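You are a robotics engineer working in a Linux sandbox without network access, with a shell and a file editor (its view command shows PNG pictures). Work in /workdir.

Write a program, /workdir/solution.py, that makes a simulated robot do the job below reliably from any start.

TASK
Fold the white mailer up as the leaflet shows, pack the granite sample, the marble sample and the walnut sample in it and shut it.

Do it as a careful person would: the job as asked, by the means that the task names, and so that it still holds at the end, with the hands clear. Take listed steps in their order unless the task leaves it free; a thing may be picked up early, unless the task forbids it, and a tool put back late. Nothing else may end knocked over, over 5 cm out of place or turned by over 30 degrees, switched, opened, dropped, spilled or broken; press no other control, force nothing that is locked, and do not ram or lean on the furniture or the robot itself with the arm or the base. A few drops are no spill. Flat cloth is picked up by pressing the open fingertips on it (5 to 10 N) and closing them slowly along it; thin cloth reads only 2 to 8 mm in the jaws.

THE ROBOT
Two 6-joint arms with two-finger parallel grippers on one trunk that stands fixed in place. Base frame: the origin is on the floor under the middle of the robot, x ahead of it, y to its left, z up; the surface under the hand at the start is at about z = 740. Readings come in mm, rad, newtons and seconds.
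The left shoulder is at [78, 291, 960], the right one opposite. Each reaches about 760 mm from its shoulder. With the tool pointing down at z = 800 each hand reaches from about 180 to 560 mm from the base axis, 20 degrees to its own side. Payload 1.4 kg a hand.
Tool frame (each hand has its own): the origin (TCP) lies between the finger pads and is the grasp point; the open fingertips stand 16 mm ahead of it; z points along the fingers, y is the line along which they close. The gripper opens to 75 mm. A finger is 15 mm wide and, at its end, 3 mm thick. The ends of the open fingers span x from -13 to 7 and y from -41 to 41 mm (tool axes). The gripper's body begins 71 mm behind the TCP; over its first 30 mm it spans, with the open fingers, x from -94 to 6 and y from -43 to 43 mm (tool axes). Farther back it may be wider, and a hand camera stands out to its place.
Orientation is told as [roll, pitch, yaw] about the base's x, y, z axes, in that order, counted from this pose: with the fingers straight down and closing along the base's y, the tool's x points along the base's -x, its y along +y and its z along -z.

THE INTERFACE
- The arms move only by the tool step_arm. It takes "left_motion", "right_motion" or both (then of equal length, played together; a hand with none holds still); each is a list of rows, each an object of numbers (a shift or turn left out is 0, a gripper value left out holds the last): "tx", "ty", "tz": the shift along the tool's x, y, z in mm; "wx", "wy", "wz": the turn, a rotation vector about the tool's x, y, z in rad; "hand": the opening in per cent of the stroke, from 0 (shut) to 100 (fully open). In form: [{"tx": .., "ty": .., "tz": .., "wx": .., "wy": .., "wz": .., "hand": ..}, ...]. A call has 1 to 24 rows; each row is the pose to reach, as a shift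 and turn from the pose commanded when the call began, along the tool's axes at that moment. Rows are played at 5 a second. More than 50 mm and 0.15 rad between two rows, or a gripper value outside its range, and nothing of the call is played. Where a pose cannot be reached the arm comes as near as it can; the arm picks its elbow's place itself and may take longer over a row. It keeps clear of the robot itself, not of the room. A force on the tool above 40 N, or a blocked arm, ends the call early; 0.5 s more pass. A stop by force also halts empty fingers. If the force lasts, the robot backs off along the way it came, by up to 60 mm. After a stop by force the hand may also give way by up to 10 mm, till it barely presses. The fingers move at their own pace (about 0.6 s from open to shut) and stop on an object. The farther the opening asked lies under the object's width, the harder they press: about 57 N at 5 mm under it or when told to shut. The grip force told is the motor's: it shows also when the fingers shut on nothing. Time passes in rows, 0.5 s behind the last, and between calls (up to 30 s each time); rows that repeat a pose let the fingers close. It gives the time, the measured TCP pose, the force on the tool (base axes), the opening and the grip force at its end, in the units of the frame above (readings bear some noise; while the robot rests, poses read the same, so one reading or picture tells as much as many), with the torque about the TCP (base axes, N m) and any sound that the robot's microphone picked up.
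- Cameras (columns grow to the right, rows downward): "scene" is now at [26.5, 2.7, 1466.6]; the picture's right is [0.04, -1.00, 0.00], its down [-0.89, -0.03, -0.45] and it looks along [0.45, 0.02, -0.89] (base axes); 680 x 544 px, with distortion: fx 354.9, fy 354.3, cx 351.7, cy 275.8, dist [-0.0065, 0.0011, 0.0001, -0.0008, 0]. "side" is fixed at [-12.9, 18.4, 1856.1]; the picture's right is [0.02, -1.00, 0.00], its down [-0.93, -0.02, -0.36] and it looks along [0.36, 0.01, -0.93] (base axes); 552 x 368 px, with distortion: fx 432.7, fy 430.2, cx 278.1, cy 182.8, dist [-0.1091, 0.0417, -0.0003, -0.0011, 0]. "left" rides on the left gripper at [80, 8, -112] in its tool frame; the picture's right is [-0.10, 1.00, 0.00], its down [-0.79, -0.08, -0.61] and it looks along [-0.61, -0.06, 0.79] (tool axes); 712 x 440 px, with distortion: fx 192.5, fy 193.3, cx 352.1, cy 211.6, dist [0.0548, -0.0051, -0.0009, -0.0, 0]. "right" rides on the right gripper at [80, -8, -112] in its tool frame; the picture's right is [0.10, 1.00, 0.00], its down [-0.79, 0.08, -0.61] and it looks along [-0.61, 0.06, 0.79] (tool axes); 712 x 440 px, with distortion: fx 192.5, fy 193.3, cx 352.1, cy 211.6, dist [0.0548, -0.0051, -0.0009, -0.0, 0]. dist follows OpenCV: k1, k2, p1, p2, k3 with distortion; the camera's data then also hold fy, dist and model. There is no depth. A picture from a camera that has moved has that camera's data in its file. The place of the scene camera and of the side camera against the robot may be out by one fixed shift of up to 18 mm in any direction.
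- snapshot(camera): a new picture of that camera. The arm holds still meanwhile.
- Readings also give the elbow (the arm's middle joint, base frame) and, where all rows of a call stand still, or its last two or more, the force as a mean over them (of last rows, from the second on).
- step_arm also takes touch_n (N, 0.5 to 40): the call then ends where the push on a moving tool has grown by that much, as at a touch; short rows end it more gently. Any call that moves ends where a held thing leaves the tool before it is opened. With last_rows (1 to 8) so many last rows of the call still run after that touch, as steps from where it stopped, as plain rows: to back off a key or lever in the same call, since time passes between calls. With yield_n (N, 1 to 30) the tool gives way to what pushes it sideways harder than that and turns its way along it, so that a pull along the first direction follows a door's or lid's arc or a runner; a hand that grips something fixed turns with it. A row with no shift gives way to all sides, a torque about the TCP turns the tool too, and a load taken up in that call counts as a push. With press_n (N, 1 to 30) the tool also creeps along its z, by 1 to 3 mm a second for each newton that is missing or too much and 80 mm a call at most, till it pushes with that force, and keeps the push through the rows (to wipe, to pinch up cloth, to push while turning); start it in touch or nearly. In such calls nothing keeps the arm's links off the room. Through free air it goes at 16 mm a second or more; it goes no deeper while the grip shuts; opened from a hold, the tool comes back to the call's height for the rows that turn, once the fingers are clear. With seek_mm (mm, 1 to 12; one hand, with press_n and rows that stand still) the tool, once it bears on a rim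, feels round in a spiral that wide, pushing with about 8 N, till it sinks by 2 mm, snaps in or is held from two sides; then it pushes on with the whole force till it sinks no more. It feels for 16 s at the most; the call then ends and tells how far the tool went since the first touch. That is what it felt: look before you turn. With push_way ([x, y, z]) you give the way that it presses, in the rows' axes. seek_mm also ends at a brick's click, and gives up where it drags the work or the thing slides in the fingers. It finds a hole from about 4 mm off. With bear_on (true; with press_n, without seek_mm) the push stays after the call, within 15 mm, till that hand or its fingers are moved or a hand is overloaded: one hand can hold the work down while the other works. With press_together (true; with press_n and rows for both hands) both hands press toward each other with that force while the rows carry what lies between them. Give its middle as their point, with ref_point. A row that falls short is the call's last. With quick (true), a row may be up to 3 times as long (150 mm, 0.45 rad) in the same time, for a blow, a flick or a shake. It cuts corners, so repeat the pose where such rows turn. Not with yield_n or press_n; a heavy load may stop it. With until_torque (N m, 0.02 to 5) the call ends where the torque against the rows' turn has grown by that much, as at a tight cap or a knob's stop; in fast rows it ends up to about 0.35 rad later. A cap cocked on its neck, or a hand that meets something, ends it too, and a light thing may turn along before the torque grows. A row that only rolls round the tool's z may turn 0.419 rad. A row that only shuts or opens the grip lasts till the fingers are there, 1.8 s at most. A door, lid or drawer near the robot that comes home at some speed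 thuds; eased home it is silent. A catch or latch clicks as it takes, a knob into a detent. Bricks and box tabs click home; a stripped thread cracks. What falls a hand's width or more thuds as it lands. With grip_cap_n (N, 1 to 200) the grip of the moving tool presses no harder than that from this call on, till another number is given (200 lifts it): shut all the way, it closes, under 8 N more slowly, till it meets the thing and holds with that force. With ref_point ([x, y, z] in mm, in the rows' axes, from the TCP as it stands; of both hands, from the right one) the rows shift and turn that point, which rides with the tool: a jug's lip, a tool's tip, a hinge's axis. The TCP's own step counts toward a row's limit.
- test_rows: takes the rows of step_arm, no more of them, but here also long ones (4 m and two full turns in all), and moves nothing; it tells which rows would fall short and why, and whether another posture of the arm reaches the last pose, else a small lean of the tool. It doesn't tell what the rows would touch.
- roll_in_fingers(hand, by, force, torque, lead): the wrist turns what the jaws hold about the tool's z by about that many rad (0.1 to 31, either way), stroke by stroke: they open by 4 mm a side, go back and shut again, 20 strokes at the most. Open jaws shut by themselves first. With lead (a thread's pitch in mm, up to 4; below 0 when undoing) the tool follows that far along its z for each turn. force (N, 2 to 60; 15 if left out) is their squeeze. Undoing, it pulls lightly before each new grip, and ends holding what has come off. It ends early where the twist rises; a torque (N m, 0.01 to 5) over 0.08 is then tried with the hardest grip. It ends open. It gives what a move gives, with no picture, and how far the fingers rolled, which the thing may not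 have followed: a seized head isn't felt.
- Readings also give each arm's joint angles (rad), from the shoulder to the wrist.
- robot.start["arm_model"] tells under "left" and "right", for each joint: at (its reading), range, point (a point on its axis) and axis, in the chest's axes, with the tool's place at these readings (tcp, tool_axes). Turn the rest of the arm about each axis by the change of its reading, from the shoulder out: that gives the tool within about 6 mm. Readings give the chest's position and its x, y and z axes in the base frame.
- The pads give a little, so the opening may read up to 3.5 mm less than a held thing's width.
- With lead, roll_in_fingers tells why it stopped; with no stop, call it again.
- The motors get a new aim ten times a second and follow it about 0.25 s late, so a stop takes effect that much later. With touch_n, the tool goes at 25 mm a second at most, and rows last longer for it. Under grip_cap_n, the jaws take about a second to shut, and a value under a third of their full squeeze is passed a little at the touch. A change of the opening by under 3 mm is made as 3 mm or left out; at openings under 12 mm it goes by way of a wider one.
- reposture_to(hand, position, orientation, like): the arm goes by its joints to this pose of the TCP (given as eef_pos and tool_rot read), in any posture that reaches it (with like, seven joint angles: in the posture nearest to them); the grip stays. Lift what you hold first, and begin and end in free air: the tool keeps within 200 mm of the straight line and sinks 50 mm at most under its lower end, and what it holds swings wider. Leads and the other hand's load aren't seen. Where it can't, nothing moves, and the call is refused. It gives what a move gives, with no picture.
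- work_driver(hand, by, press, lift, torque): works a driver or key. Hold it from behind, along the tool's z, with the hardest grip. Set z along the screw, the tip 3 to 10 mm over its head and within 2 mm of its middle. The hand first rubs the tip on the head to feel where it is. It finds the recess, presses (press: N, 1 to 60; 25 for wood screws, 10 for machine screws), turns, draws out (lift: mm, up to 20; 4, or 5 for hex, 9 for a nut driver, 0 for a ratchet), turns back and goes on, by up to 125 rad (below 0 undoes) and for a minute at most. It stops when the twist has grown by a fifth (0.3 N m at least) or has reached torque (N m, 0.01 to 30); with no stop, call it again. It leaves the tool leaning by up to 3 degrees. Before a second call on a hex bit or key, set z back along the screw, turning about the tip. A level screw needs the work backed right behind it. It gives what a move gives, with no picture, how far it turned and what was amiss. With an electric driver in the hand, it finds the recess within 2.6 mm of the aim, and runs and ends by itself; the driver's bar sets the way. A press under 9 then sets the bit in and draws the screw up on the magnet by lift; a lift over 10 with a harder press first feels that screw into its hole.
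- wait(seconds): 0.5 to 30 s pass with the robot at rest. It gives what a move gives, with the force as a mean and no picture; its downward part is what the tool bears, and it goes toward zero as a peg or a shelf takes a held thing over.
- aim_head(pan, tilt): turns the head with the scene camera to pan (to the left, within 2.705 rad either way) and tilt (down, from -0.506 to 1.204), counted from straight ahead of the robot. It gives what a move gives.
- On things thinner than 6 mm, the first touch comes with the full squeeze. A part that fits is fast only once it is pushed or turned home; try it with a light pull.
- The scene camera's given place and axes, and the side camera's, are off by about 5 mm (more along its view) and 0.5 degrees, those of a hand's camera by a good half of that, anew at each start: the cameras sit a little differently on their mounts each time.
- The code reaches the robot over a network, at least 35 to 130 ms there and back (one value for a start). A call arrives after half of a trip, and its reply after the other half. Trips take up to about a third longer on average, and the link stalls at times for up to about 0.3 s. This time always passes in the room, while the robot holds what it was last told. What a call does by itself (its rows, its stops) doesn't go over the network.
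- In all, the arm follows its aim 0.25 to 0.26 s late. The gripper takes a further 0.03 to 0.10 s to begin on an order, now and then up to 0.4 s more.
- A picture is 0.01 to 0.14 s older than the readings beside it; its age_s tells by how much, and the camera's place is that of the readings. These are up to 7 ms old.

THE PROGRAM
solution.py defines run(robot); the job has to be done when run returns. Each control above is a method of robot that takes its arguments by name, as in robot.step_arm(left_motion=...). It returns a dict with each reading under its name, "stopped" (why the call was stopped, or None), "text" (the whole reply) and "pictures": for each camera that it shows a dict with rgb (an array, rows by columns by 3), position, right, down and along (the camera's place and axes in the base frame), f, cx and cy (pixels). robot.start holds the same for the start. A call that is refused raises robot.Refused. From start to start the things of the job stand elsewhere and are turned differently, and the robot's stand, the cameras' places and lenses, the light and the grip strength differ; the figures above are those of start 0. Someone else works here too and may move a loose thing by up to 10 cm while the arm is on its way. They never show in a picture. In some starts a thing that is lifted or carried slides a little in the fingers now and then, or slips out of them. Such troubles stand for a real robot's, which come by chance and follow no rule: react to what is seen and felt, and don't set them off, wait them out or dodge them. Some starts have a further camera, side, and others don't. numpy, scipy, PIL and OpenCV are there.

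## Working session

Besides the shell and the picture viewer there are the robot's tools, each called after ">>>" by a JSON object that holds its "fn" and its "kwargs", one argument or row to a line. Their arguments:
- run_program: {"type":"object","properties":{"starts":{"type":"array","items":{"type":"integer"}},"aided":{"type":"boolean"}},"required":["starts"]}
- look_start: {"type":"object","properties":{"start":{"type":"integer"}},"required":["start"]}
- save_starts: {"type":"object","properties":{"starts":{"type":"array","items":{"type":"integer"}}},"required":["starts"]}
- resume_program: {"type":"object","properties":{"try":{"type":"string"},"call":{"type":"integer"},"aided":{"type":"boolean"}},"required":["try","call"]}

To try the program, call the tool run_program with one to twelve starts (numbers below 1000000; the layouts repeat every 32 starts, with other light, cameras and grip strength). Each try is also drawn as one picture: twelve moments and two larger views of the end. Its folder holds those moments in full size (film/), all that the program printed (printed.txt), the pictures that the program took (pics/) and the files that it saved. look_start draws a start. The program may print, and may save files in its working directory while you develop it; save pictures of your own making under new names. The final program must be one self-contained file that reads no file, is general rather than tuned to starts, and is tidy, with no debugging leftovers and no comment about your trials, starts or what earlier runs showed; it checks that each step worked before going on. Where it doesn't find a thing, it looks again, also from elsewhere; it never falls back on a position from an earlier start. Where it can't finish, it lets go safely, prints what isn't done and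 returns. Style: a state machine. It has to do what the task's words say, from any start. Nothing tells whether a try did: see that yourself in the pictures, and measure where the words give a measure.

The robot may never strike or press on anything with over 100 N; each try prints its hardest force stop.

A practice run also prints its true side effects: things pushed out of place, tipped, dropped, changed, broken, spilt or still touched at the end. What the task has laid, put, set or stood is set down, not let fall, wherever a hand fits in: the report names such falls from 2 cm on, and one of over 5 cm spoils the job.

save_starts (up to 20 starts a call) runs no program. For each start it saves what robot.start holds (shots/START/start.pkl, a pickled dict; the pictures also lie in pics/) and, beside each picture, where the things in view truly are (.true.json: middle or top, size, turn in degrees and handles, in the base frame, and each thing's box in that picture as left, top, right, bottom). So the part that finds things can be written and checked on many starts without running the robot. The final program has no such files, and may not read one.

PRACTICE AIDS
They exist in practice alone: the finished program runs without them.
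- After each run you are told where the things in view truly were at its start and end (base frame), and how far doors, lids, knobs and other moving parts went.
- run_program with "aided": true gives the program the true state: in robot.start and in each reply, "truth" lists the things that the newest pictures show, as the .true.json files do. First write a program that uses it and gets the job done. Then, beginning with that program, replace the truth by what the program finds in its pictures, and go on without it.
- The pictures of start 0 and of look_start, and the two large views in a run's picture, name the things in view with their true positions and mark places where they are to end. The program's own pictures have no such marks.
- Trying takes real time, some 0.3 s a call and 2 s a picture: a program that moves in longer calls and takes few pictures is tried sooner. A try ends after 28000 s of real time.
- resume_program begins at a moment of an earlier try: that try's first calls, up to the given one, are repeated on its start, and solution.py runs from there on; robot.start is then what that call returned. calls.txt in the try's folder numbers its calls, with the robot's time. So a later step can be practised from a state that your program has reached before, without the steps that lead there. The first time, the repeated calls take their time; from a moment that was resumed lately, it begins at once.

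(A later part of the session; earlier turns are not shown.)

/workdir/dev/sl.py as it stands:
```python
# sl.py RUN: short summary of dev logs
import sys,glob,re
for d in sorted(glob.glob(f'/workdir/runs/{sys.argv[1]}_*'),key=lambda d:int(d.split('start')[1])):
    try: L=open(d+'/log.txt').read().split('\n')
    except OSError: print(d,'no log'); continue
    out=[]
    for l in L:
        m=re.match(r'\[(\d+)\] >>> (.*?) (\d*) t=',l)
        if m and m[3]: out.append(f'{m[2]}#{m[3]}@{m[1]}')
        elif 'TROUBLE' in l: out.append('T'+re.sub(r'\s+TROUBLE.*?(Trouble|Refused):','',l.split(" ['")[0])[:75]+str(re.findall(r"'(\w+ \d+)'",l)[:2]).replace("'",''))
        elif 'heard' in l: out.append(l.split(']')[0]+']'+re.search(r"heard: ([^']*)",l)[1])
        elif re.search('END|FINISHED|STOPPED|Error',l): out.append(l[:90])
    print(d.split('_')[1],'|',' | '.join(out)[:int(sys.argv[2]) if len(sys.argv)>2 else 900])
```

```bash
cd /workdir/dev; sed -n 1,290p lib/f_fold.py
```

```text
# ---------------------------------------------------------------- a hand at the mailer

# Ways for a hand's camera to face, in the hand's axes.
OUTWARD, FORWARD = (1, 0, 0), (0, -1, 0)
HOLDING = -0.36, 0.3, -1


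class Hand:
    """An arm's steps and moves in the mailer's axes, with X counted toward the arm's own side."""

    def __init__(self, job, arm):
        self.job, self.rig, self.arm, self.end = job, job.rig, arm, arm.name + " "
        self.pinned = None

    @property
    def axes(self):
        return self.job.mailer.axes * [-self.arm.side, 1, 1]

    @property
    def other(self):
        return self.job.left if self is self.job.right else self.job.right

    @property
    def place(self):
        return (self.arm.pose().p - self.job.mailer.origin) @ self.axes

    def step(self, place, pointing, camera, grip=0.0, push=(0, 0, 0), mailer=None):
        mailer = mailer or self.job.mailer
        axes = mailer.axes * [-self.arm.side, 1, 1]
        turned = tool_axes(axes @ pointing, axes @ camera)
        return self.arm.leaned(Step(mailer.origin + axes @ place, turned, grip, axes @ push))

    def move(self, steps, speed, brace=None, **options):
        """Moves through the steps; the other hand, which holds the mailer, can brace it with a sideways force."""
        holder = self.other.arm
        braced = [] if brace is None else [(holder, holder.aim._replace(push=holder.aim.push * EZ + self.axes @ brace))]
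        self.rig.move((self.arm, steps), *braced, speed=speed, **options)

    def swing(self, steps):
        self.rig.swing((self.arm, steps))

    def settle(self, tolerance=0.8):
        self.rig.settle(self.arm, tolerance=tolerance)

    def aside(self):
        """The step beside the mailer from which the hand's camera sees all of it."""
        return self.step((235, -50, 130), (-0.3, 0.15, -1), (1, -0.7, 0), mailer=self.job.station)

    def abreast(self):
        """The step from which the camera sees, between the open fingers, how far the lid is down."""
        return self.step((235, 15, 120), (-0.4, 0, -1), OUTWARD, 75, mailer=self.job.station)

    def pin(self, place, pointing, camera, force):
        """Holds the mailer down with the shut fingertips."""
        turned = tool_axes(pointing, camera)
        touch = vec(*place) + EZ * max(abs(turned[2, 0]) * 6, abs(turned[2, 1]) * 2)
        over = vec(place[0], place[1] - 20 * (pointing[1] > 0.25), max(80, place[2] + 50))
        round_lid = [self.step((170, -85, 115), pointing, (1, -0.3, 0)), self.step((30, -55, 95), pointing, camera)]
        self.swing(round_lid * (pointing is HOLDING) + [self.step(over, pointing, camera)])
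        self.job.confirm()
        self.move(self.step(touch + 6 * EZ, pointing, camera), 18)
        self.settle(1.5)
        self.pinned = self.step(touch - 2 * EZ, pointing, camera)
        self.move([self.pinned, self.pinned._replace(push=-force * EZ)], 4)
        self.job.confirm(self.other.arm)

    def press(self, force):
        self.move(self.pinned._replace(push=-force * EZ), 4)

    def hover(self):
        """Lifts the holding fingertips just clear and makes room; they still keep the mailer from rising."""
        before, self.pinned = self.pinned, self.pinned._replace(p=self.pinned.p + self.axes @ (14, -4, 0))
        self.move([before, lifted(before, 6), lifted(self.pinned, 6)], 4)

    def unpin(self, shift):
        free = self.arm.aim._replace(push=np.zeros(3))
        away = self.arm.leaned(free._replace(p=free.p + self.axes @ shift))
        self.pinned = None
        self.move([free, lifted(free, 8), away], 15)

    def hold(self, place, force):
        """Holds the mailer down inside its walls, clear of the upright lid."""
        self.pin(place, HOLDING, OUTWARD, force)

    def leave(self):
        self.unpin((10, -30, 85))
        self.move(self.step((170, -85, 115), HOLDING, (1, -0.3, 0)), 25)
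        self.swing(self.aside())


class Flap:
    """A flap that swings up from the bench, with the pad of one open finger at its free edge."""

    def __init__(self, hand, crease, outward, camera, pointing=None):
        self.hand, self.crease, self.outward, self.camera = hand, vec(*crease, 0), vec(*outward, 0), camera
        self.pointing = -0.19 * self.outward - EZ if pointing is None else pointing
        closing = tool_axes(self.pointing, camera)[:, 1]
        self.offset = -14 * closing * np.sign(closing @ self.outward)

    def step(self, radius, angle, rise=0.0, inward=0.0, lift=0.0, behind=0.0):
        """The pad at a radius and angle from the crease, pushing toward the crease and round it."""
        along, normal = self.outward * cosd(angle) + EZ * sind(angle), EZ * cosd(angle) - self.outward * sind(angle)
        place = self.crease + along * radius - normal * behind + EZ * rise + self.offset
        return self.hand.step(place, self.pointing, self.camera, 28, normal * lift - along * inward)

    def pad(self):
        return self.hand.place - self.offset - self.crease

    def angle(self):
        return math.degrees(math.atan2(self.pad()[2], self.pad() @ self.outward))

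    def engage(self, radius, force, rise=0.0):
        """Slides the pad along the bench against the edge and pushes on it. Gives the height of the bench."""
        hand, outside, first = self.hand, radius + 6, 7 if force > 10 else force
        hand.swing(self.step(outside, 0, 60))
        hand.move(self.step(outside, 0, 8 + rise), 15)
        hand.settle()
        hand.move([self.step(outside, 0, rise), self.step(outside, 0, rise, lift=-7)], 3)
        height = self.pad()[2]
        lead = [self.step(outside, 0, height, first / 2, -4 - 0.6 * first)]
        for push in sorted({first, force}):
            hand.move(lead + [self.step(radius - 4, 0, height, push, -4 - 0.9 * push)], 3,
                      brace=self.outward * 0.6 * push)
            hand.move([self.step(radius - 4, 0, height, push, -push * share) for share in (0.9, 0.6, 0.3, 0)], 3)
            lead = []
        return height

    def scoop(self, radius, force, lift, top, curl=0.0):
        """Raises the edge by the pad's friction, far enough for it to stay off the bench. False if it slipped."""
        height = self.engage(radius, force)
        self.hand.move([self.step(radius - 4 - curl * (angle / top) ** 2.5, angle, height, force,
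                                  lift * min(1, angle / 18)) for angle in np.linspace(0, top, 7)], 3)
        self.hand.rig.wait(4)
        held = np.linalg.norm(self.pad()) > radius - curl - 25
        down = [self.step(radius - 2, 0.6 * top, 0, 0.6 * force, lift / 2), self.step(radius + 3, top / 2),
                self.step(radius + 15, top / 2)]
        self.hand.move((down if held else []) + [self.step(radius + 15, top / 2, 50)], 10, brace=np.zeros(3))
        return held


# ---------------------------------------------------------------- folding the tray

# Folded card springs back by some 40 per cent, so each crease is first bent well past its place.

EAR_WANTED = 90


def flatten(hand, step, angle, goal):
    """Presses a wall on, harder each time, till it lies at the goal angle, and keeps it there."""
    aim, force = goal - 3, 7
    for _ in range(6):
        hand.move(step(aim, force), 6)
        missing = goal - angle()
        if missing < 1.2:
            break
        aim, force = min(aim + 0.55 * missing, goal + 10), min(force + 0.6 * missing, 20)
    hand.rig.wait(7)


def fold_front_wall(job, again):
    worker, holder = job.right, job.left
    holder.pin((10, 18, 3), (-0.6, -0.1, -1), (0.7, -1, 0), 22)
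    if job.fold("front") < 4:
        if not Flap(worker, (33, -61.5), (0, -1), OUTWARD, (0.03, 0.19, -1)).scoop(63.2, 13 + min(again, 3), 4, 24):
            raise Trouble("the front wall slipped off the finger")
        job.expect({"front": 7})
        job.confirm(worker.arm)
    flap, start = Flap(worker, (80, -61.5), (0, -1), OUTWARD, (-0.3, 0.25, -1)), job.fold("front")
    if start < 18:
        height = flap.engage(62, 7, 2)
        worker.move([flap.step(59, angle, height, 7, min(5, angle / 3)) for angle in (0, 5, 10, 15, 22, 30)], 4)
    else:
        worker.swing(flap.step(76, start - 10, 40))
        worker.move([flap.step(76, start - 10, 2), flap.step(55, start - 6, 2)], 8)
    worker.move([flap.step(radius, angle, 2, inward, lift, behind) for radius, angle, inward, lift, behind
                 in ((58, 45, 5, 5, 0), (56, 60, 2, 4.5, 0), (53, 75, 0, 4, 2), (50, 90, 0, 4, 2))
                 if angle > min(start, 89)], 6)

    def over(angle, force):
        return flap.step(50, angle, 2, 0, force, 2)

    worker.move([over(angle, 4) for angle in (105, 120, 135, 145)], 6, brace=-EY)
    flatten(worker, over, flap.angle, 155 + 3 * min(again, 2))
    worker.move([over(angle, 0) for angle in (145, 120, 100, 84)] + [flap.step(70, 84), flap.step(100, 84)], 12)
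    job.expect({"front": 92, "left front ear": -30, "right front ear": -30})
    worker.swing(worker.aside())
    holder.unpin((20, 0, 90))
    holder.swing(holder.aside())


def wing_grip(hand, reach, fold, grip, back=0.0, lift=0.0):
    """The fingers astride the right wing, which stands at that fold while the back wall stands at its own."""
    raised, crease, outward = turn(EX, back), vec(0, 61.5, 1.5), vec(cosd(fold), 0, sind(fold))
    twist = 0.36 * back
    place = raised @ (vec(97, 198, 1.5) + outward * reach - crease) + crease
    return hand.step(place, raised @ (-outward * cosd(twist) + EY * (0.05 - sind(twist))),
                     raised @ (outward * sind(twist) - EY * cosd(twist)), grip, raised @ EZ * lift)


def raise_wing(job):
    """Bends the right wing up from the bench and brings the open fingers round it."""
    worker = job.right

    def spatula(X, Z, push=(0, 0, 0)):
        place = vec(X, 198, Z) + 20 * vec(-sind(26), 0, cosd(26))
        return worker.step(place, (-cosd(26), 0.05, -sind(26)), FORWARD, 40, push)

    if job.fold("right wing") > 25:
        worker.swing(wing_grip(worker, 105, 36, 34))
        worker.move(wing_grip(worker, 44, 36, 34), 10)
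        return
    for force in (8, 10):
        if job.fold("right wing") < 7:
            Flap(worker, (97, 195), (1, 0), FORWARD).scoop(55, force, 3, 42)
            job.look([doubt("right wing", 0, 35)], [worker.arm])
    if job.fold("right wing") < 5:
        raise Trouble("the wing slipped off the finger")
    worker.swing(spatula(175, 50))
    worker.move(spatula(165, 9), 12)
    worker.settle()
    worker.move([spatula(162, 3, (0, 0, -1.5)), spatula(140, 3, (-1, 0, -1.5))], 5)
    worker.move([spatula(97 + 43 * cosd(angle), 3 + 43 * sind(angle), 2.5 * vec(-sind(angle), 0, cosd(angle)))
                 for angle in (10, 25, 40, 55, 62)], 6)
    job.rig.wait(5)
    worker.move(wing_grip(worker, 44, 50, 34), 8)
    job.expect({"right wing": 33})


def lift_lid(job, again):
    """Starts the back wall's fold, with the lid's right wing for a handle."""
    worker, holder = job.right, job.left
    holder.pin((45, 185, 3), (-0.3, 0.3, -1), (1, -0.7, 0), 20)
    raise_wing(job)
    worker.move([wing_grip(worker, 44, 32, 24), wing_grip(worker, 24, 32, 16)], 7)
    holder.unpin((0, -45, 70))
    holder.pin((10, -12, 3), (-0.5, 0.05, -1), OUTWARD, 20)
    worker.move([wing_grip(worker, 24, 32, 0)] * 3, 25, grip_cap_n=6 + 3 * min(again, 2))
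    worker.move([wing_grip(worker, 24, 32 - back / 6, 0, back, min(3, back / 5)) for back in (7, 15, 30)], 6)
    worker.move([wing_grip(worker, 24, 32 - back / 6, 0, back, 2) for back in (45, 60, 75, 88)], 9)
    job.rig.wait(4)
    worker.move([wing_grip(worker, 24, 17, 0, back) for back in (75, 60, 50)] + [wing_grip(worker, 24, 17, 30, 50)] * 2
                + [wing_grip(worker, 85, 17, 30, 50)], 14, grip_cap_n=200)
    job.expect({"back": 47, "right wing": 28})
    holder.unpin((60, 0, 90))
    job.rig.swing((holder.arm, holder.aside()), (worker.arm, worker.aside()))


def fold_back_wall(job, again):
    """Pushes the lid over from behind, then slides down to the back wall and presses that."""
    worker, holder, level, steep = job.right, job.left, (-1, 0.15, -0.62), (-0.6, 0, -1)

    def behind(X, radius, angle, force=0.0, gap=8, pointing=level):
        along, normal = vec(0, cosd(angle), sind(angle)), vec(0, -sind(angle), cosd(angle))
        return worker.step(vec(X, 61.5, 1.5) + along * radius - normal * gap, pointing, FORWARD, 0, normal * force)

    def angle_now():
        _, Y, Z = worker.place - (0, 61.5, 1.5)
        return math.degrees(math.atan2(Z, Y) + math.asin(6 / math.hypot(Y, Z)))

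    holder.pin((166, -25, 3), (-0.7, 0, -1), FORWARD, 24)
    start = max(min(job.fold("back") - 21, 60), 10)
    worker.swing(behind(190, 160, start))
    worker.move(behind(80, 160, start), 25)
    worker.move([behind(80, 162, angle, 1.6 * np.clip((angle - 40) / 50, 0, 1))
                 for angle in (27, 42, 60, 75, 90, 105, 120) if angle > start], 10)
    worker.move([behind(78, 130, 130, 1.8, 8, (-0.8, 0.05, -0.8)), behind(75, 85, 132, 2.8, 7, steep),
                 behind(72, 50, 135, 4, 7, steep), behind(72, 50, 145, 4, 6, steep)], 8)
    flatten(worker, lambda angle, force: behind(72, 50, angle, force, 6, steep), angle_now, 155 + 3 * min(again, 2))
    worker.move([behind(72, 50, 145, 0, 7, steep), behind(72, 50, 132, 0, 7, steep), behind(75, 85, 130, 0, 8, steep),
                 behind(78, 130, 128, 0, 8, (-0.8, 0.05, -0.8))]
                + [behind(80, 162, angle) for angle in (120, 100, 85, 75)] + [behind(200, 150, 75)], 14)
    job.expect({"back": 91, "left back ear": -25, "right back ear": -25})
    worker.swing(worker.aside())
    holder.unpin((40, 0, 100))
    holder.swing(holder.aside())


def ear_pose(yaw, roll=0.0):
    return vec(-cosd(yaw), sind(yaw), -1.1), vec(-sind(yaw + roll), -cosd(yaw + roll), 0)


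def start_front_ear(hand):
    """Swings a front ear part way, straddled and pushed low down, so that its wall stays where it is."""
    def straddle(angle, grip, gap=0.0, force=0.0, Z=14):
        along, normal = vec(cosd(angle), sind(angle), 0), vec(-sind(angle), cosd(angle), 0)
        roll = min(angle, angle / 2)
        turned = tool_axes(-0.35 * along + (0.16 + (angle - roll) / 150) * normal - EZ, (cosd(roll), sind(roll), 0))
        closing = turned[:, 1] * np.sign(turned[:, 1] @ normal)
```

```bash
cd /workdir/dev; cat V.py | head -80; ls ../runs 2>/dev/null | tail -12; ls .. | head -30; python3 sl.py 073_start51 | head -40
```

```text
# helpers for looking at dev logs
exec(open('/workdir/dev/L.py').read())
src=open('/workdir/dev/lib/x_dev.py').read(); exec(src[src.index('def plain'):src.index('def _picture')])
np.set_printoptions(precision=1,suppress=True,linewidth=200)
_L={}
def load(run):
    if run not in _L: _L[run]=pickle.load(open(glob.glob(f'/workdir/runs/{run}*')[0]+'/log.pkl','rb')) if '_start' not in run else pickle.load(open(f'/workdir/runs/{run}/log.pkl','rb'))
    return _L[run]
def job_at(run,n):
    """job, picture, truth of picture call n"""
    L=load(run); e=next(e for e in L['pics'] if e['n']>=n); s=rich(e['state']); job=Job(Rob(s['reply'])); restore(job,s)
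    k=[k for k in L['saves'] if k<=e['n']]
    b=rich(L['saves'][max(k)][1])['bench'] if k else None
    if b: restore(job,s|dict(bench=b))
    d=dict(e['pic']); d['rgb']=cv2.imdecode(d['png'],1)[:,:,::-1]
    return job,Picture(d,job.rig,getattr(job.rig,e['cam'],None)),e['truth']
def trace(run,a,b,arms='lr',base=False):
    L=load(run)
    for t in L['trace']:
        if a<=t[1][0]<=b:
            n,k,r,aims=rich(t); job=job_at(run,max([e['n'] for e in L['pics'] if e['n']<=n] or [n]))[0]; job.rig.take(r); out=f'{n}'
            nxt=[rich(u)[3] for u in L['trace'] if u[1][0]>n][:1] or [aims]
            for h,(aim,trim) in zip(job.hands,nxt[0]):
                if h.arm.name[0] in arms:
                    A,o=(np.eye(3),vec(0,0,740)) if base else (h.axes,job.mailer.origin)
                    out+=f' {h.arm.name[0]} aim{(aim.p-o)@A} at{(h.arm.pose().p-o)@A} F{(h.arm.force@A).round().astype(int)} g{h.arm.gap:.0f}'
            print(out)
def crop(p,im,centre,w,h,sc):
    c=(p.project(centre)*sc).astype(int); im=cv2.copyMakeBorder(im,h,h,w,w,0); return im[c[1]+h//2:c[1]+h//2+h,c[0]+w//2:c[0]+w//2+w]
def view(run,ns,w=400,h=300,sc=2,cols=3,edges=True,at=(0,20,40)):
    ims=[]
    for n in ns:
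        job,p,T=job_at(run,n); s=sc*(1 if p.arm else 1.6)
        im=draw(p,job.mailer,s) if edges else cv2.resize(p.rgb[:,:,::-1],None,fx=s,fy=s,interpolation=cv2.INTER_CUBIC)
        ims.append(crop(p,im,job.mailer.at(*at),w,h,s)); cv2.putText(ims[-1],str(n),(3,14),0,.5,(0,0,255))
    sheet(ims,cols)
069_start10
070_start9
071_start10
072_start10
073_start37
073_start38
073_start41
073_start47
073_start48
073_start50
073_start51
073_start52
__pycache__
dev
pics
runs
shots
solution.py
start0
view
```

```bash
cd /workdir/dev; cat lib/x_dev.py; cat res.py mk.sh off.py t_plan.py
```

```text
import base64, sys, pickle, time, zlib, traceback
np.set_printoptions(precision=1,suppress=True,linewidth=200)
TN={'front wall':'front','back wall':'back','lid':'lid','tuck flap':'tuck'}
for e in('left ','right '): TN.update({e+'front ear':e+'front ear',e+'back ear':e+'back ear',e+'outer wall':e+'outer',e+'wall top':e+'top',e+'inner wall':e+'inner',e+'lid wing':e+'wing'})
def short(n): return ''.join(w[0] for w in n.split()) if ' ' in n else n
RESUME=None; STOP=None; PICS=[]; SAVES={}; D=type('D',(),dict(n=0,truth={},job=None,clock=0,t0=time.time()))
def say(*a):
    with open('log.txt','a') as f: print(f'[{D.n}]',*a,file=f)
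class Proxy:
    def __init__(s,r,start): s.r=r; s.start=start; s.Refused=r.Refused
    def __getattr__(s,k):
        def call(**kw):
            D.n+=1; r=getattr(s.r,k)(**kw); D.clock=r.get('clock',D.clock)
            if k=='snapshot': D.truth.update({t['name']:t for t in r.get('truth') or []})
            else:
                extra=[l for l in r['text'].split('\n') if l.strip() and (':' not in l or not l.startswith(('left_','right_','left joints','right joints','clock','chest','head','stops so')))]
                if extra: say('   !',k,str(extra)[:230])
                TRACE.append((D.n,k,{x:r.get(x) for x in r if x.startswith(('left_','right_'))},[(a.aim,a.trim) for a in D.job.rig.arms]))
                if MARGIN and k=='step_arm': margin(s.r,r)
                if PEEK and D.n>=PEEK[0] and k=='step_arm': peek(r)
            return r
        return call
TRACE=[]; PEEK=None; MARGIN=False; LOW={}
def margin(robot,r):
    rig=D.job.rig; rig.take(r); a,b=rig.arms; d=b.read[0]-a.read[0]
    if np.linalg.norm(d)>300: return
    f=sys._getframe(); where=''
    while f:
        if f.f_code.co_name not in('margin','call','play','move','swing','<listcomp>','settle') and not where: where=f'{f.f_code.co_name}:{f.f_lineno}'
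        f=f.f_back
    D.n+=1; t=robot.test_rows(left_motion=[dict(zip(('tx','ty','tz'),map(float,a.read[1].T@vec(0,-k,0)))) for k in range(3,25,3)])['text']
    m=re.search(r'row (\d+)[^;]*other arm',t)
    if m: say('   MARGIN',where,3*int(m[1])-3)
def peek(r):
    job=D.job; job.rig.take(r); D.truth={}; f=sys._getframe(); where=''
    while f:
        if f.f_code.co_name not in('peek','call','play','move','swing','<listcomp>') and not where: where=f'{f.f_code.co_name}:{f.f_lineno}'
        f=f.f_back
    for c in PEEK[1]: job.rig.picture(getattr(job.rig,c,None))
    h=getattr(job,PEEK[2]); T={TN[k[13:]]:t['now'] for k,t in D.truth.items() if k[13:] in TN}; c=D.truth.get('white mailer')
    say('     ',where,h.place,(h.arm.force@h.axes).round().astype(int),f'g{h.arm.gap:.0f}',*[f'{short(k)}={v:.0f}' for k,v in T.items() if short(k) in PEEK[3].split()],c['centre'][:2]+[c['yaw']] if c else '')
def plain(v):
    if isinstance(v,Mailer): return ('M',v.pose.tolist(),{k:float(x) for k,x in v.folds.items()})
    if isinstance(v,Step): return ('St',[plain(x) for x in v])
    if isinstance(v,Sample): return ('Sa',v.p.tolist(),float(v.yaw))
    if isinstance(v,np.ndarray): return ('A',v.tolist())
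    if isinstance(v,dict): return {k:plain(x) for k,x in v.items()}
    if isinstance(v,(list,tuple)): return ('L',[plain(x) for x in v])
    return v.item() if isinstance(v,np.generic) else v
def rich(v):
    if isinstance(v,dict): return {k:rich(x) for k,x in v.items()}
    if not isinstance(v,tuple): return v
    return {'M':lambda:Mailer(*v[1],v[2]),'St':lambda:Step(*map(rich,v[1])),'Sa':lambda:Sample(vec(*v[1]),v[2]),'A':lambda:np.array(v[1]),'L':lambda:[rich(x) for x in v[1]]}[v[0]]()
def state_of(job,bench=True):
    r=job.rig
    return plain(dict(mailer=job.mailer,station=job.station,samples=job.samples,packed=job.packed,clicks=dict(job.clicks),tries=dict(job.tries),finished=list(job.finished),head=r.head_terms,
        reply={k:v for k,v in r.reply.items() if k not in('pictures','truth')},arms=[dict(terms=a.terms,trim=a.trim,command=a.command,aim=a.aim) for a in r.arms],
        bench=(job.bench.front,np.minimum(job.bench.distances,250).astype(np.uint8).tobytes()) if job.bench and bench else None))
def restore(job,s):
    for k in('mailer','station','samples','packed'): setattr(job,k,s[k])
    job.clicks=Counter({k+'side'*k.endswith(' '):v for k,v in s.get('clicks',{}).items()}); job.tries=Counter(s['tries']); job.finished=set(s['finished']); job.rig.head_terms[:]=s['head']; job.rig.take(s['reply'])
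    for a,d in zip(job.rig.arms,s['arms']): a.terms[:]=d['terms']; a.trim=d['trim']; a.command=tuple(d['command']); a.aim=d['aim']
    if s['bench']: job.bench=Bench.__new__(Bench); job.bench.front=s['bench'][0]; job.bench.distances=np.frombuffer(s['bench'][1],np.uint8).reshape(len(MAP_X),-1).astype(np.float32)
def _picture(self,arm=None):
    cam=arm.name if arm else 'scene'; c=self.robot.snapshot(camera=cam)['pictures'][cam]; d=dict(c)
    d['png']=cv2.imencode('.jpg',d.pop('rgb')[:,:,::-1],[cv2.IMWRITE_JPEG_QUALITY,96,cv2.IMWRITE_JPEG_SAMPLING_FACTOR,cv2.IMWRITE_JPEG_SAMPLING_FACTOR_444])[1]
    PICS.append(dict(cam=cam,pic=d,n=D.n,state=state_of(D.job,False),truth=dict(D.truth))); return Picture(c,self,arm)
def report(job):
    m=job.mailer
    if m is None: return ''
    T={TN[k[13:]]:t['now'] for k,t in D.truth.items() if k[13:] in TN and 'now' in t}; c=D.truth.get('white mailer')
    s=f"{m.pose}"+(f"/{vec(*c['centre'][:2],c['yaw'])}" if c else '')
    for k,v in m.folds.items():
        t=T.get(k,v)
        if max(abs(v),abs(t))>3 and not(k.split()[-1] in('outer','top','inner','ear') and abs(v-90)<3.5 and abs(t-90)<3.5): s+=f' {short(k)}={v:.0f}'+(f'/{t:.0f}' if k in T else '')
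    return s
def samples_text(job):
    s=''
    for k in SAMPLES:
        t=D.truth.get(k+' sample'); e=job.samples.get(k)
        s+=f' {k[:3]}='+(f'{vec(*e.p[:2],e.yaw).round()}' if e else f'in{job.packed[k][:2].round()}' if k in job.packed else '?')+(f"/{vec(*t['centre'],(t['yaw']+90)%180).round()}" if t else '')
    return s
def save():
    pickle.dump(dict(pics=PICS,saves=SAVES,trace=[plain(t) for t in TRACE]),open('log.pkl','wb'))
def instrument():
    global perform,track,locate_sample
    Rig.picture=_picture; _perform,_track,_locate,_let=perform,track,locate_sample,Job.let_go
    def perform(job,name):
        SAVES[D.n]=name,state_of(job)
        if name==STOP: raise Trouble('STOP')
        say('>>>',name,job.tries[name] or '',f't={D.clock:.0f} real={time.time()-D.t0:.0f}')
        try: _perform(job,name)
        finally: save()
        say('   =',report(job),samples_text(job) if name.split()[0] in('find','clear','pack') else '')
    def track(pictures,mailer,doubts):
        old=mailer.changed(); share=_track(pictures,mailer,doubts); d=mailer.distance_from(old)
        if share<.8 or d>3: say(f'   track {len(pictures)} share {share:.2f} moved {d:.1f}',mailer.pose)
        return share
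    def locate_sample(pictures,mailer,kind,near,reach=30):
        s,sure=_locate(pictures,mailer,kind,near,reach); t=D.truth.get(kind+' sample')
        if reach!=30: say('   locate',kind,vec(*s.p[:2],s.yaw),f'{sure:.2f}',vec(*t['centre'],(t['yaw']+90)%180) if t else '')
        return s,sure
    def let_go(job):
        say('   TROUBLE',traceback.format_exc().strip().split('\n')[-1],[l.split(', in ')[-1]+l.split(',')[1][5:] for l in traceback.format_exc().split('\n') if ', in ' in l][2:5]); _let(job)
    Job.let_go=let_go
def run(robot):
    instrument(); name='survey'; s=None
    if RESUME: D.n,name,s=pickle.loads(zlib.decompress(base64.b64decode(RESUME))); s=rich(s)
    job=D.job=Job(Proxy(robot,s['reply'] if s else robot.start))
    if s: restore(job,s)
    try:
        if 'begin' in globals(): name=begin(job,name)
        while name and job.tries[name]<STATES[name].tries:
            perform(job,name); name=next_state(job,name)
    except (Trouble,robot.Refused) as t: say('END',t)
    except Exception: say(traceback.format_exc())
    SAVES[D.n]=name,state_of(job); save(); say('FINISHED' if not name else 'STOPPED at '+name,f't={D.clock:.0f} real={time.time()-D.t0:.0f}'); print('end',name,dict(job.tries-Counter(list(STATES))))
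# res.py RUNDIR CALL [STOPSTATE] [extra.py]: dev build that resumes there
import sys,pickle,zlib,base64,os,glob
d=glob.glob(f'/workdir/runs/{sys.argv[1]}*')[0]; n=int(sys.argv[2]); name,s=pickle.load(open(d+'/log.pkl','rb'))['saves'][n]
open('/tmp/res_.py','w').write(f"RESUME={base64.b64encode(zlib.compress(pickle.dumps((n,name,s))))!r}\nSTOP={(sys.argv[3] if len(sys.argv)>3 else None)!r}\n")
os.system('/workdir/dev/mk.sh /tmp/res_.py '+' '.join(sys.argv[4:])); print(os.path.basename(d),n,name)
#!/bin/bash
# mk.sh [extra files]: dev build; mk.sh final: the final program
cd /workdir/dev
if [ "$1" = final ]; then cat lib/[a-w]_*.py > ../solution.py; else cat lib/[a-w]_*.py lib/x_dev.py "$@" > ../solution.py; fi
python3 -m py_compile ../solution.py
# offline kinematic + clearance check: python3 dev/off.py x y yaw [clear]
exec(open('/workdir/dev/L.py').read())
from scipy.spatial import cKDTree
def cloud(g,side):
    P=[];tag=[]
    for s in range(0,72,6):
        xb=np.interp(s,[0,51,71],[-6,-50,-90]); t=np.interp(s,[0,26,71],[2,9,22])
        for x in np.linspace(xb,6,max(2,int((6-xb)/10))):
            for sg in(1,-1): P+= [(x,sg*(g/2+t),-s),(x,sg*g/2,-s)]; tag+=['tip' if s<25 else 'finger']*2
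    for s in(87,102,117):
        for x in np.linspace(-94,6,8):
            for y in np.linspace(-43,43,7): P.append((x,y,-s)); tag.append('body')
    for s in range(125,220,15):
        for a in range(0,360,30): r=32 if s<160 else 42; P.append((-44+r*cosd(a),r*sind(a),-s)); tag.append('motor')
    for d in np.array(np.meshgrid(*[[-1,0,1]]*3)).reshape(3,-1).T: P.append(vec(80,8*side,-132)+d*16); tag.append('cam')
    for t in np.linspace(0,1,6): P.append(vec(-10,0,-150)*t+vec(70,8*side,-140)*(1-t)); tag.append('cam')
    return np.array(P),np.array(tag)
GRID={}
for n,(par,cr,way,poly) in PANELS.items():
    c=np.array(poly,np.float32); lo,hi=c.min(0),c.max(0)
    g=[(x,y,1.5) for x in np.arange(lo[0],hi[0]+1,4) for y in np.arange(lo[1],hi[1]+1,4) if cv2.pointPolygonTest(c,(float(x),float(y)),False)>=0]
    GRID[n]=np.array(g+[(*p,1.5) for p in poly])
class Fake:
    Refused=RuntimeError
    def __init__(s,clear=False,st=0):
        st=start(st); s.worst={}; s.clear=clear; s.low=[]; s.trees=None,None
        s.pose={n:(vec(*st[n+'_eef_pos']),Rotation.from_euler('xyz',st[n+'_tool_rot']).as_matrix()@DOWN) for n in('left','right')}; s.gap=dict(left=75,right=75)
        s.start=s.reply(); s.rows=0; s.calls=0; s.mingap=0
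    def reply(s):
        r=dict(stopped=None,text='',clock=0)
        for n,(p,R) in s.pose.items():
            q=inverse(1 if n=='left' else -1,p,R)
            r.update({n+'_eef_pos':list(p),n+'_tool_rot':list(Rotation.from_matrix(R@DOWN.T).as_euler('xyz')),n+'_joint angles':list(np.insert(q,2,0)),n+'_contact_force':[0,0,0],n+'_finger_gap':s.gap[n],n+'_finger_force':0})
        return r
    def note(s,k,v):
        if v<s.worst.get(k,1e9): s.worst[k]=v
    def check(s,moving,free):
        C={}
        for n,(p,R) in s.pose.items():
            side=1 if n=='left' else -1; q=inverse(side,p,R); s.note(n[0]+' joint%d'%np.minimum(q-JOINT_LOW,JOINT_HIGH-q).argmin(),joint_room(q)*100); s.note(n[0]+' keepout',body_room(side,q))
            if not s.clear: continue
            pts=forward(side,q)[2]; P,tag=cloud(s.gap[n],side); P=(P+TIP)@R.T+p
            for i,j,r in((2,3,38),(3,4,42)):
                ax=unit(pts[j]-pts[i]); u=unit(cross(ax,EZ+.01)); v=cross(ax,u)
                Q=[pts[i]+(pts[j]-pts[i])*t+r*(u*cosd(b)+v*sind(b)) for t in np.linspace(0,1.1,14 if i==2 else 5) for b in range(0,360,40)]
                P=np.vstack([P,Q]); tag=np.concatenate([tag,['arm']*len(Q)])
            C[n]=P,tag; s.note(n[0]+' table',P[(tag!='tip')&(tag!='finger'),2].min()-740); s.low.append(P[P[:,2]<740+26])
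        def links(n):
            p,R=s.pose[n]; side=1 if n=='left' else -1; pts=forward(side,inverse(side,p,R))[2]; t=np.linspace(0,1,12)[:,None]
            return np.vstack([a+(b-a)*t for a,b in((pts[2],pts[3]),(pts[3],pts[4]),(pts[4],p+R@[-44,0,-120]))])
        s.note('links',cdist(links('left'),links('right')).min()-130)
        if not s.clear: return
        s.note('hands',cKDTree(C['left'][0]).query(C['right'][0])[0].min())
        box=s.job.mailer; key=str((box.pose,box.folds))
        if s.trees[0]!=key: s.trees=key,{pn:cKDTree(box.points(pn,g)) for pn,g in GRID.items()}
        for pn,T in s.trees[1].items():
            for n in moving:
                P,tag=C[n]
                if not free: P,tag=P[(tag!='tip')&(tag!='finger')],tag[(tag!='tip')&(tag!='finger')]
                d=T.query(P,distance_upper_bound=30)[0]
                if d.min()<(12 if free else 6): s.note(f'{"SWING " if free else ""}{n[0]}.{tag[d.argmin()]}~{short(pn)}',d.min())
    def step_arm(s,**k):
        f=sys._getframe(); free=False
        while f: free|=f.f_code.co_name=='swing'; f=f.f_back
        base=dict(s.pose); N=len(k.get('left_motion') or k['right_motion']); s.rows+=N; s.calls+=1
        for i in range(N):
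            for n in s.pose:
                if n+'_motion' in k:
                    r=k[n+'_motion'][i]; p,R=base[n]; s.pose[n]=p+R@[r['tx'],r['ty'],r['tz']],R@rot([r['wx'],r['wy'],r['wz']]); s.gap[n]=max(r['hand']*.75,s.mingap)
            if i%2==0 or i==N-1: s.check([n for n in s.pose if n+'_motion' in k],free)
        return s.reply()
    def wait(s,seconds): return s.reply()
    def reposture_to(s,**k): return s.reply()
    def report(s):
        out=[f'{k}={v:.0f}' for k,v in s.worst.items() if v<(5 if 'joint' in k else 8 if 'keep' in k else 30 if 'links' in k else 15)]; s.worst={}; return ' '.join(out)
_scoop=Flap.scoop
Flap.scoop=lambda *a:_scoop(*a) or True
def fake_job(x,y,yaw,clear=False,st=0):
    f=Fake(clear,st); job=f.job=Job(f); job.mailer=Mailer(x,y,yaw); job.station=Mailer(x,y,-90)
    job.confirm=lambda *a:None; job.clicks=Counter(); job.rig.picture=lambda a=None:None
    def look(doubts,arms=None):
        for lo,hi in doubts: job.expect({k:20 if 'top' in k else 12 for k in lo})
    job.look=look; return f,job
FOLDS=['front wall','lift lid','back wall','left ears','right ears','square walls','left side','flatten wing','right side','tuck flap','left wing','right wing','shut lid']
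def run_folds(x,y,yaw,clear=False):
    f,job=fake_job(x,y,yaw,clear); job.packed={k:vec(x,4,3) for k,x in zip(SAMPLES,SLOTS)}; job.stand_wide(); job.stand_back(); out={'start':f.report()}
    for name in FOLDS:
        try: STATES[name].act(job,0); out[name]=f.report()
        except Trouble as t:
            import traceback; out[name]='FAIL '+str(t)+str([l.split(',')[1] for l in traceback.format_exc().split('\n') if 'f_fold' in l])
            for a in job.rig.arms: a.resync()
            job.stand_back(); f.report()
    return f,out
if __name__=='__main__' and 'off.py' in sys.argv[0]:
    f,out=run_folds(*map(float,sys.argv[1:4]),len(sys.argv)>4)
    for k,v in out.items():
        if v: print(k,':',v)
    print('rows',f.rows,'calls',f.calls)
    if f.clear:
        L=f.job.mailer.local(np.vstack(f.low))
        for Y in range(-180,330,30):
            m=(L[:,1]>=Y)&(L[:,1]<Y+30)
            if m.any(): print(Y,int(L[m,0].min()),int(L[m,0].max()),end=' | ')
exec(open('/workdir/dev/off.py').read().replace("'off.py' in","'zzz' in")); exec(open('/workdir/dev/t_st.py').read().split('\n',1)[1])
import traceback
def locate_sample(pics,m,kind,near,reach=30): return Sample(near,YAW[kind]),.8
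ims=[]; SEP=[]; _sl=slide
def slide(rig,ways,force): w=list(ways.values()); SEP.append(math.dist(w[0][0].p,w[-1][0].p)); _sl(rig,ways,force)
for s in map(int,sys.argv[1:]):
    rig,p,m,T=scene(s); f,job=fake_job(*m.pose,False,s); job.bench=Bench(p,m); job.station=choose_station(job.bench,m)
    YAW={k:T[k+' sample']['yaw']+90 for k in SAMPLES}; job.samples={k:Sample(vec(*T[k+' sample']['centre'][:2],740),YAW[k]) for k in SAMPLES}
    g=table_grid(np.arange(850,100,-4.),np.arange(600,-600,-4.)); im=p.from_above(p.rgb[:,:,::-1].copy(),g); px=lambda q:(int((600-q[1])/4),int((850-q[0])/4))
    out=f'{s} y0={job.station.pose[1]:.0f}'; job.stand_wide(); job.stand_back(); t0=time.time()
    try:
        for n in range(6):
            if not samples_in_the_way(job): break
            old=dict(job.samples); clear_bench(job,0)
            for k in SAMPLES:
                if old[k] is not job.samples[k]: cv2.arrowedLine(im,px(old[k].p),px(job.samples[k].p),(0,0,255),1); out+=f' {k[0]}{job.samples[k].p[:2].astype(int)}'
        out+=' '+f.report()
        for n in range(6):
            if job.in_place(11): break
            r=plan_route(job)
            if n==0:
                for q in r[::2]:
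                    for o in outline(q): im[np.clip(px(o)[1],0,len(im)-1),np.clip(px(o)[0],0,im.shape[1]-1)]=(255,0,0)
                out+=f' room={min(job.bench.room(outline(q)).min() for q in r):.0f}'
            drag_mailer(job,0); out+=f' >{job.mailer.pose.round().astype(int)}s{SEP[-1]:.0f}'+('!' if samples_in_the_way(job) else '')
        out+=' '+f.report()
        job.expect({k:90 for k in NAMES[1:] if k not in('lid','tuck') and 'wing' not in k}); job.station=choose_station(job.bench,job.mailer)
        if not job.in_place(11): drag_mailer(job,0)
        f.mingap=43; f.clear=True
        for k in SAMPLES:
            for n in range(3):
                if k not in job.packed: pack_sample(job,k,0); out+='' if k in job.packed else f' draw {k}'
        out+=' '+f.report()
    except Trouble as t: out+=' FAIL '+str(t)+str([l.split(',')[1] for l in traceback.format_exc().split('\n') if 'g_carry' in l])
    print(out,f'{time.time()-t0:.0f}s'); cv2.putText(im,str(s),(3,14),0,.5,(0,0,255)); ims.append(im)
sheet(ims,4,'p'+sys.argv[1])
```

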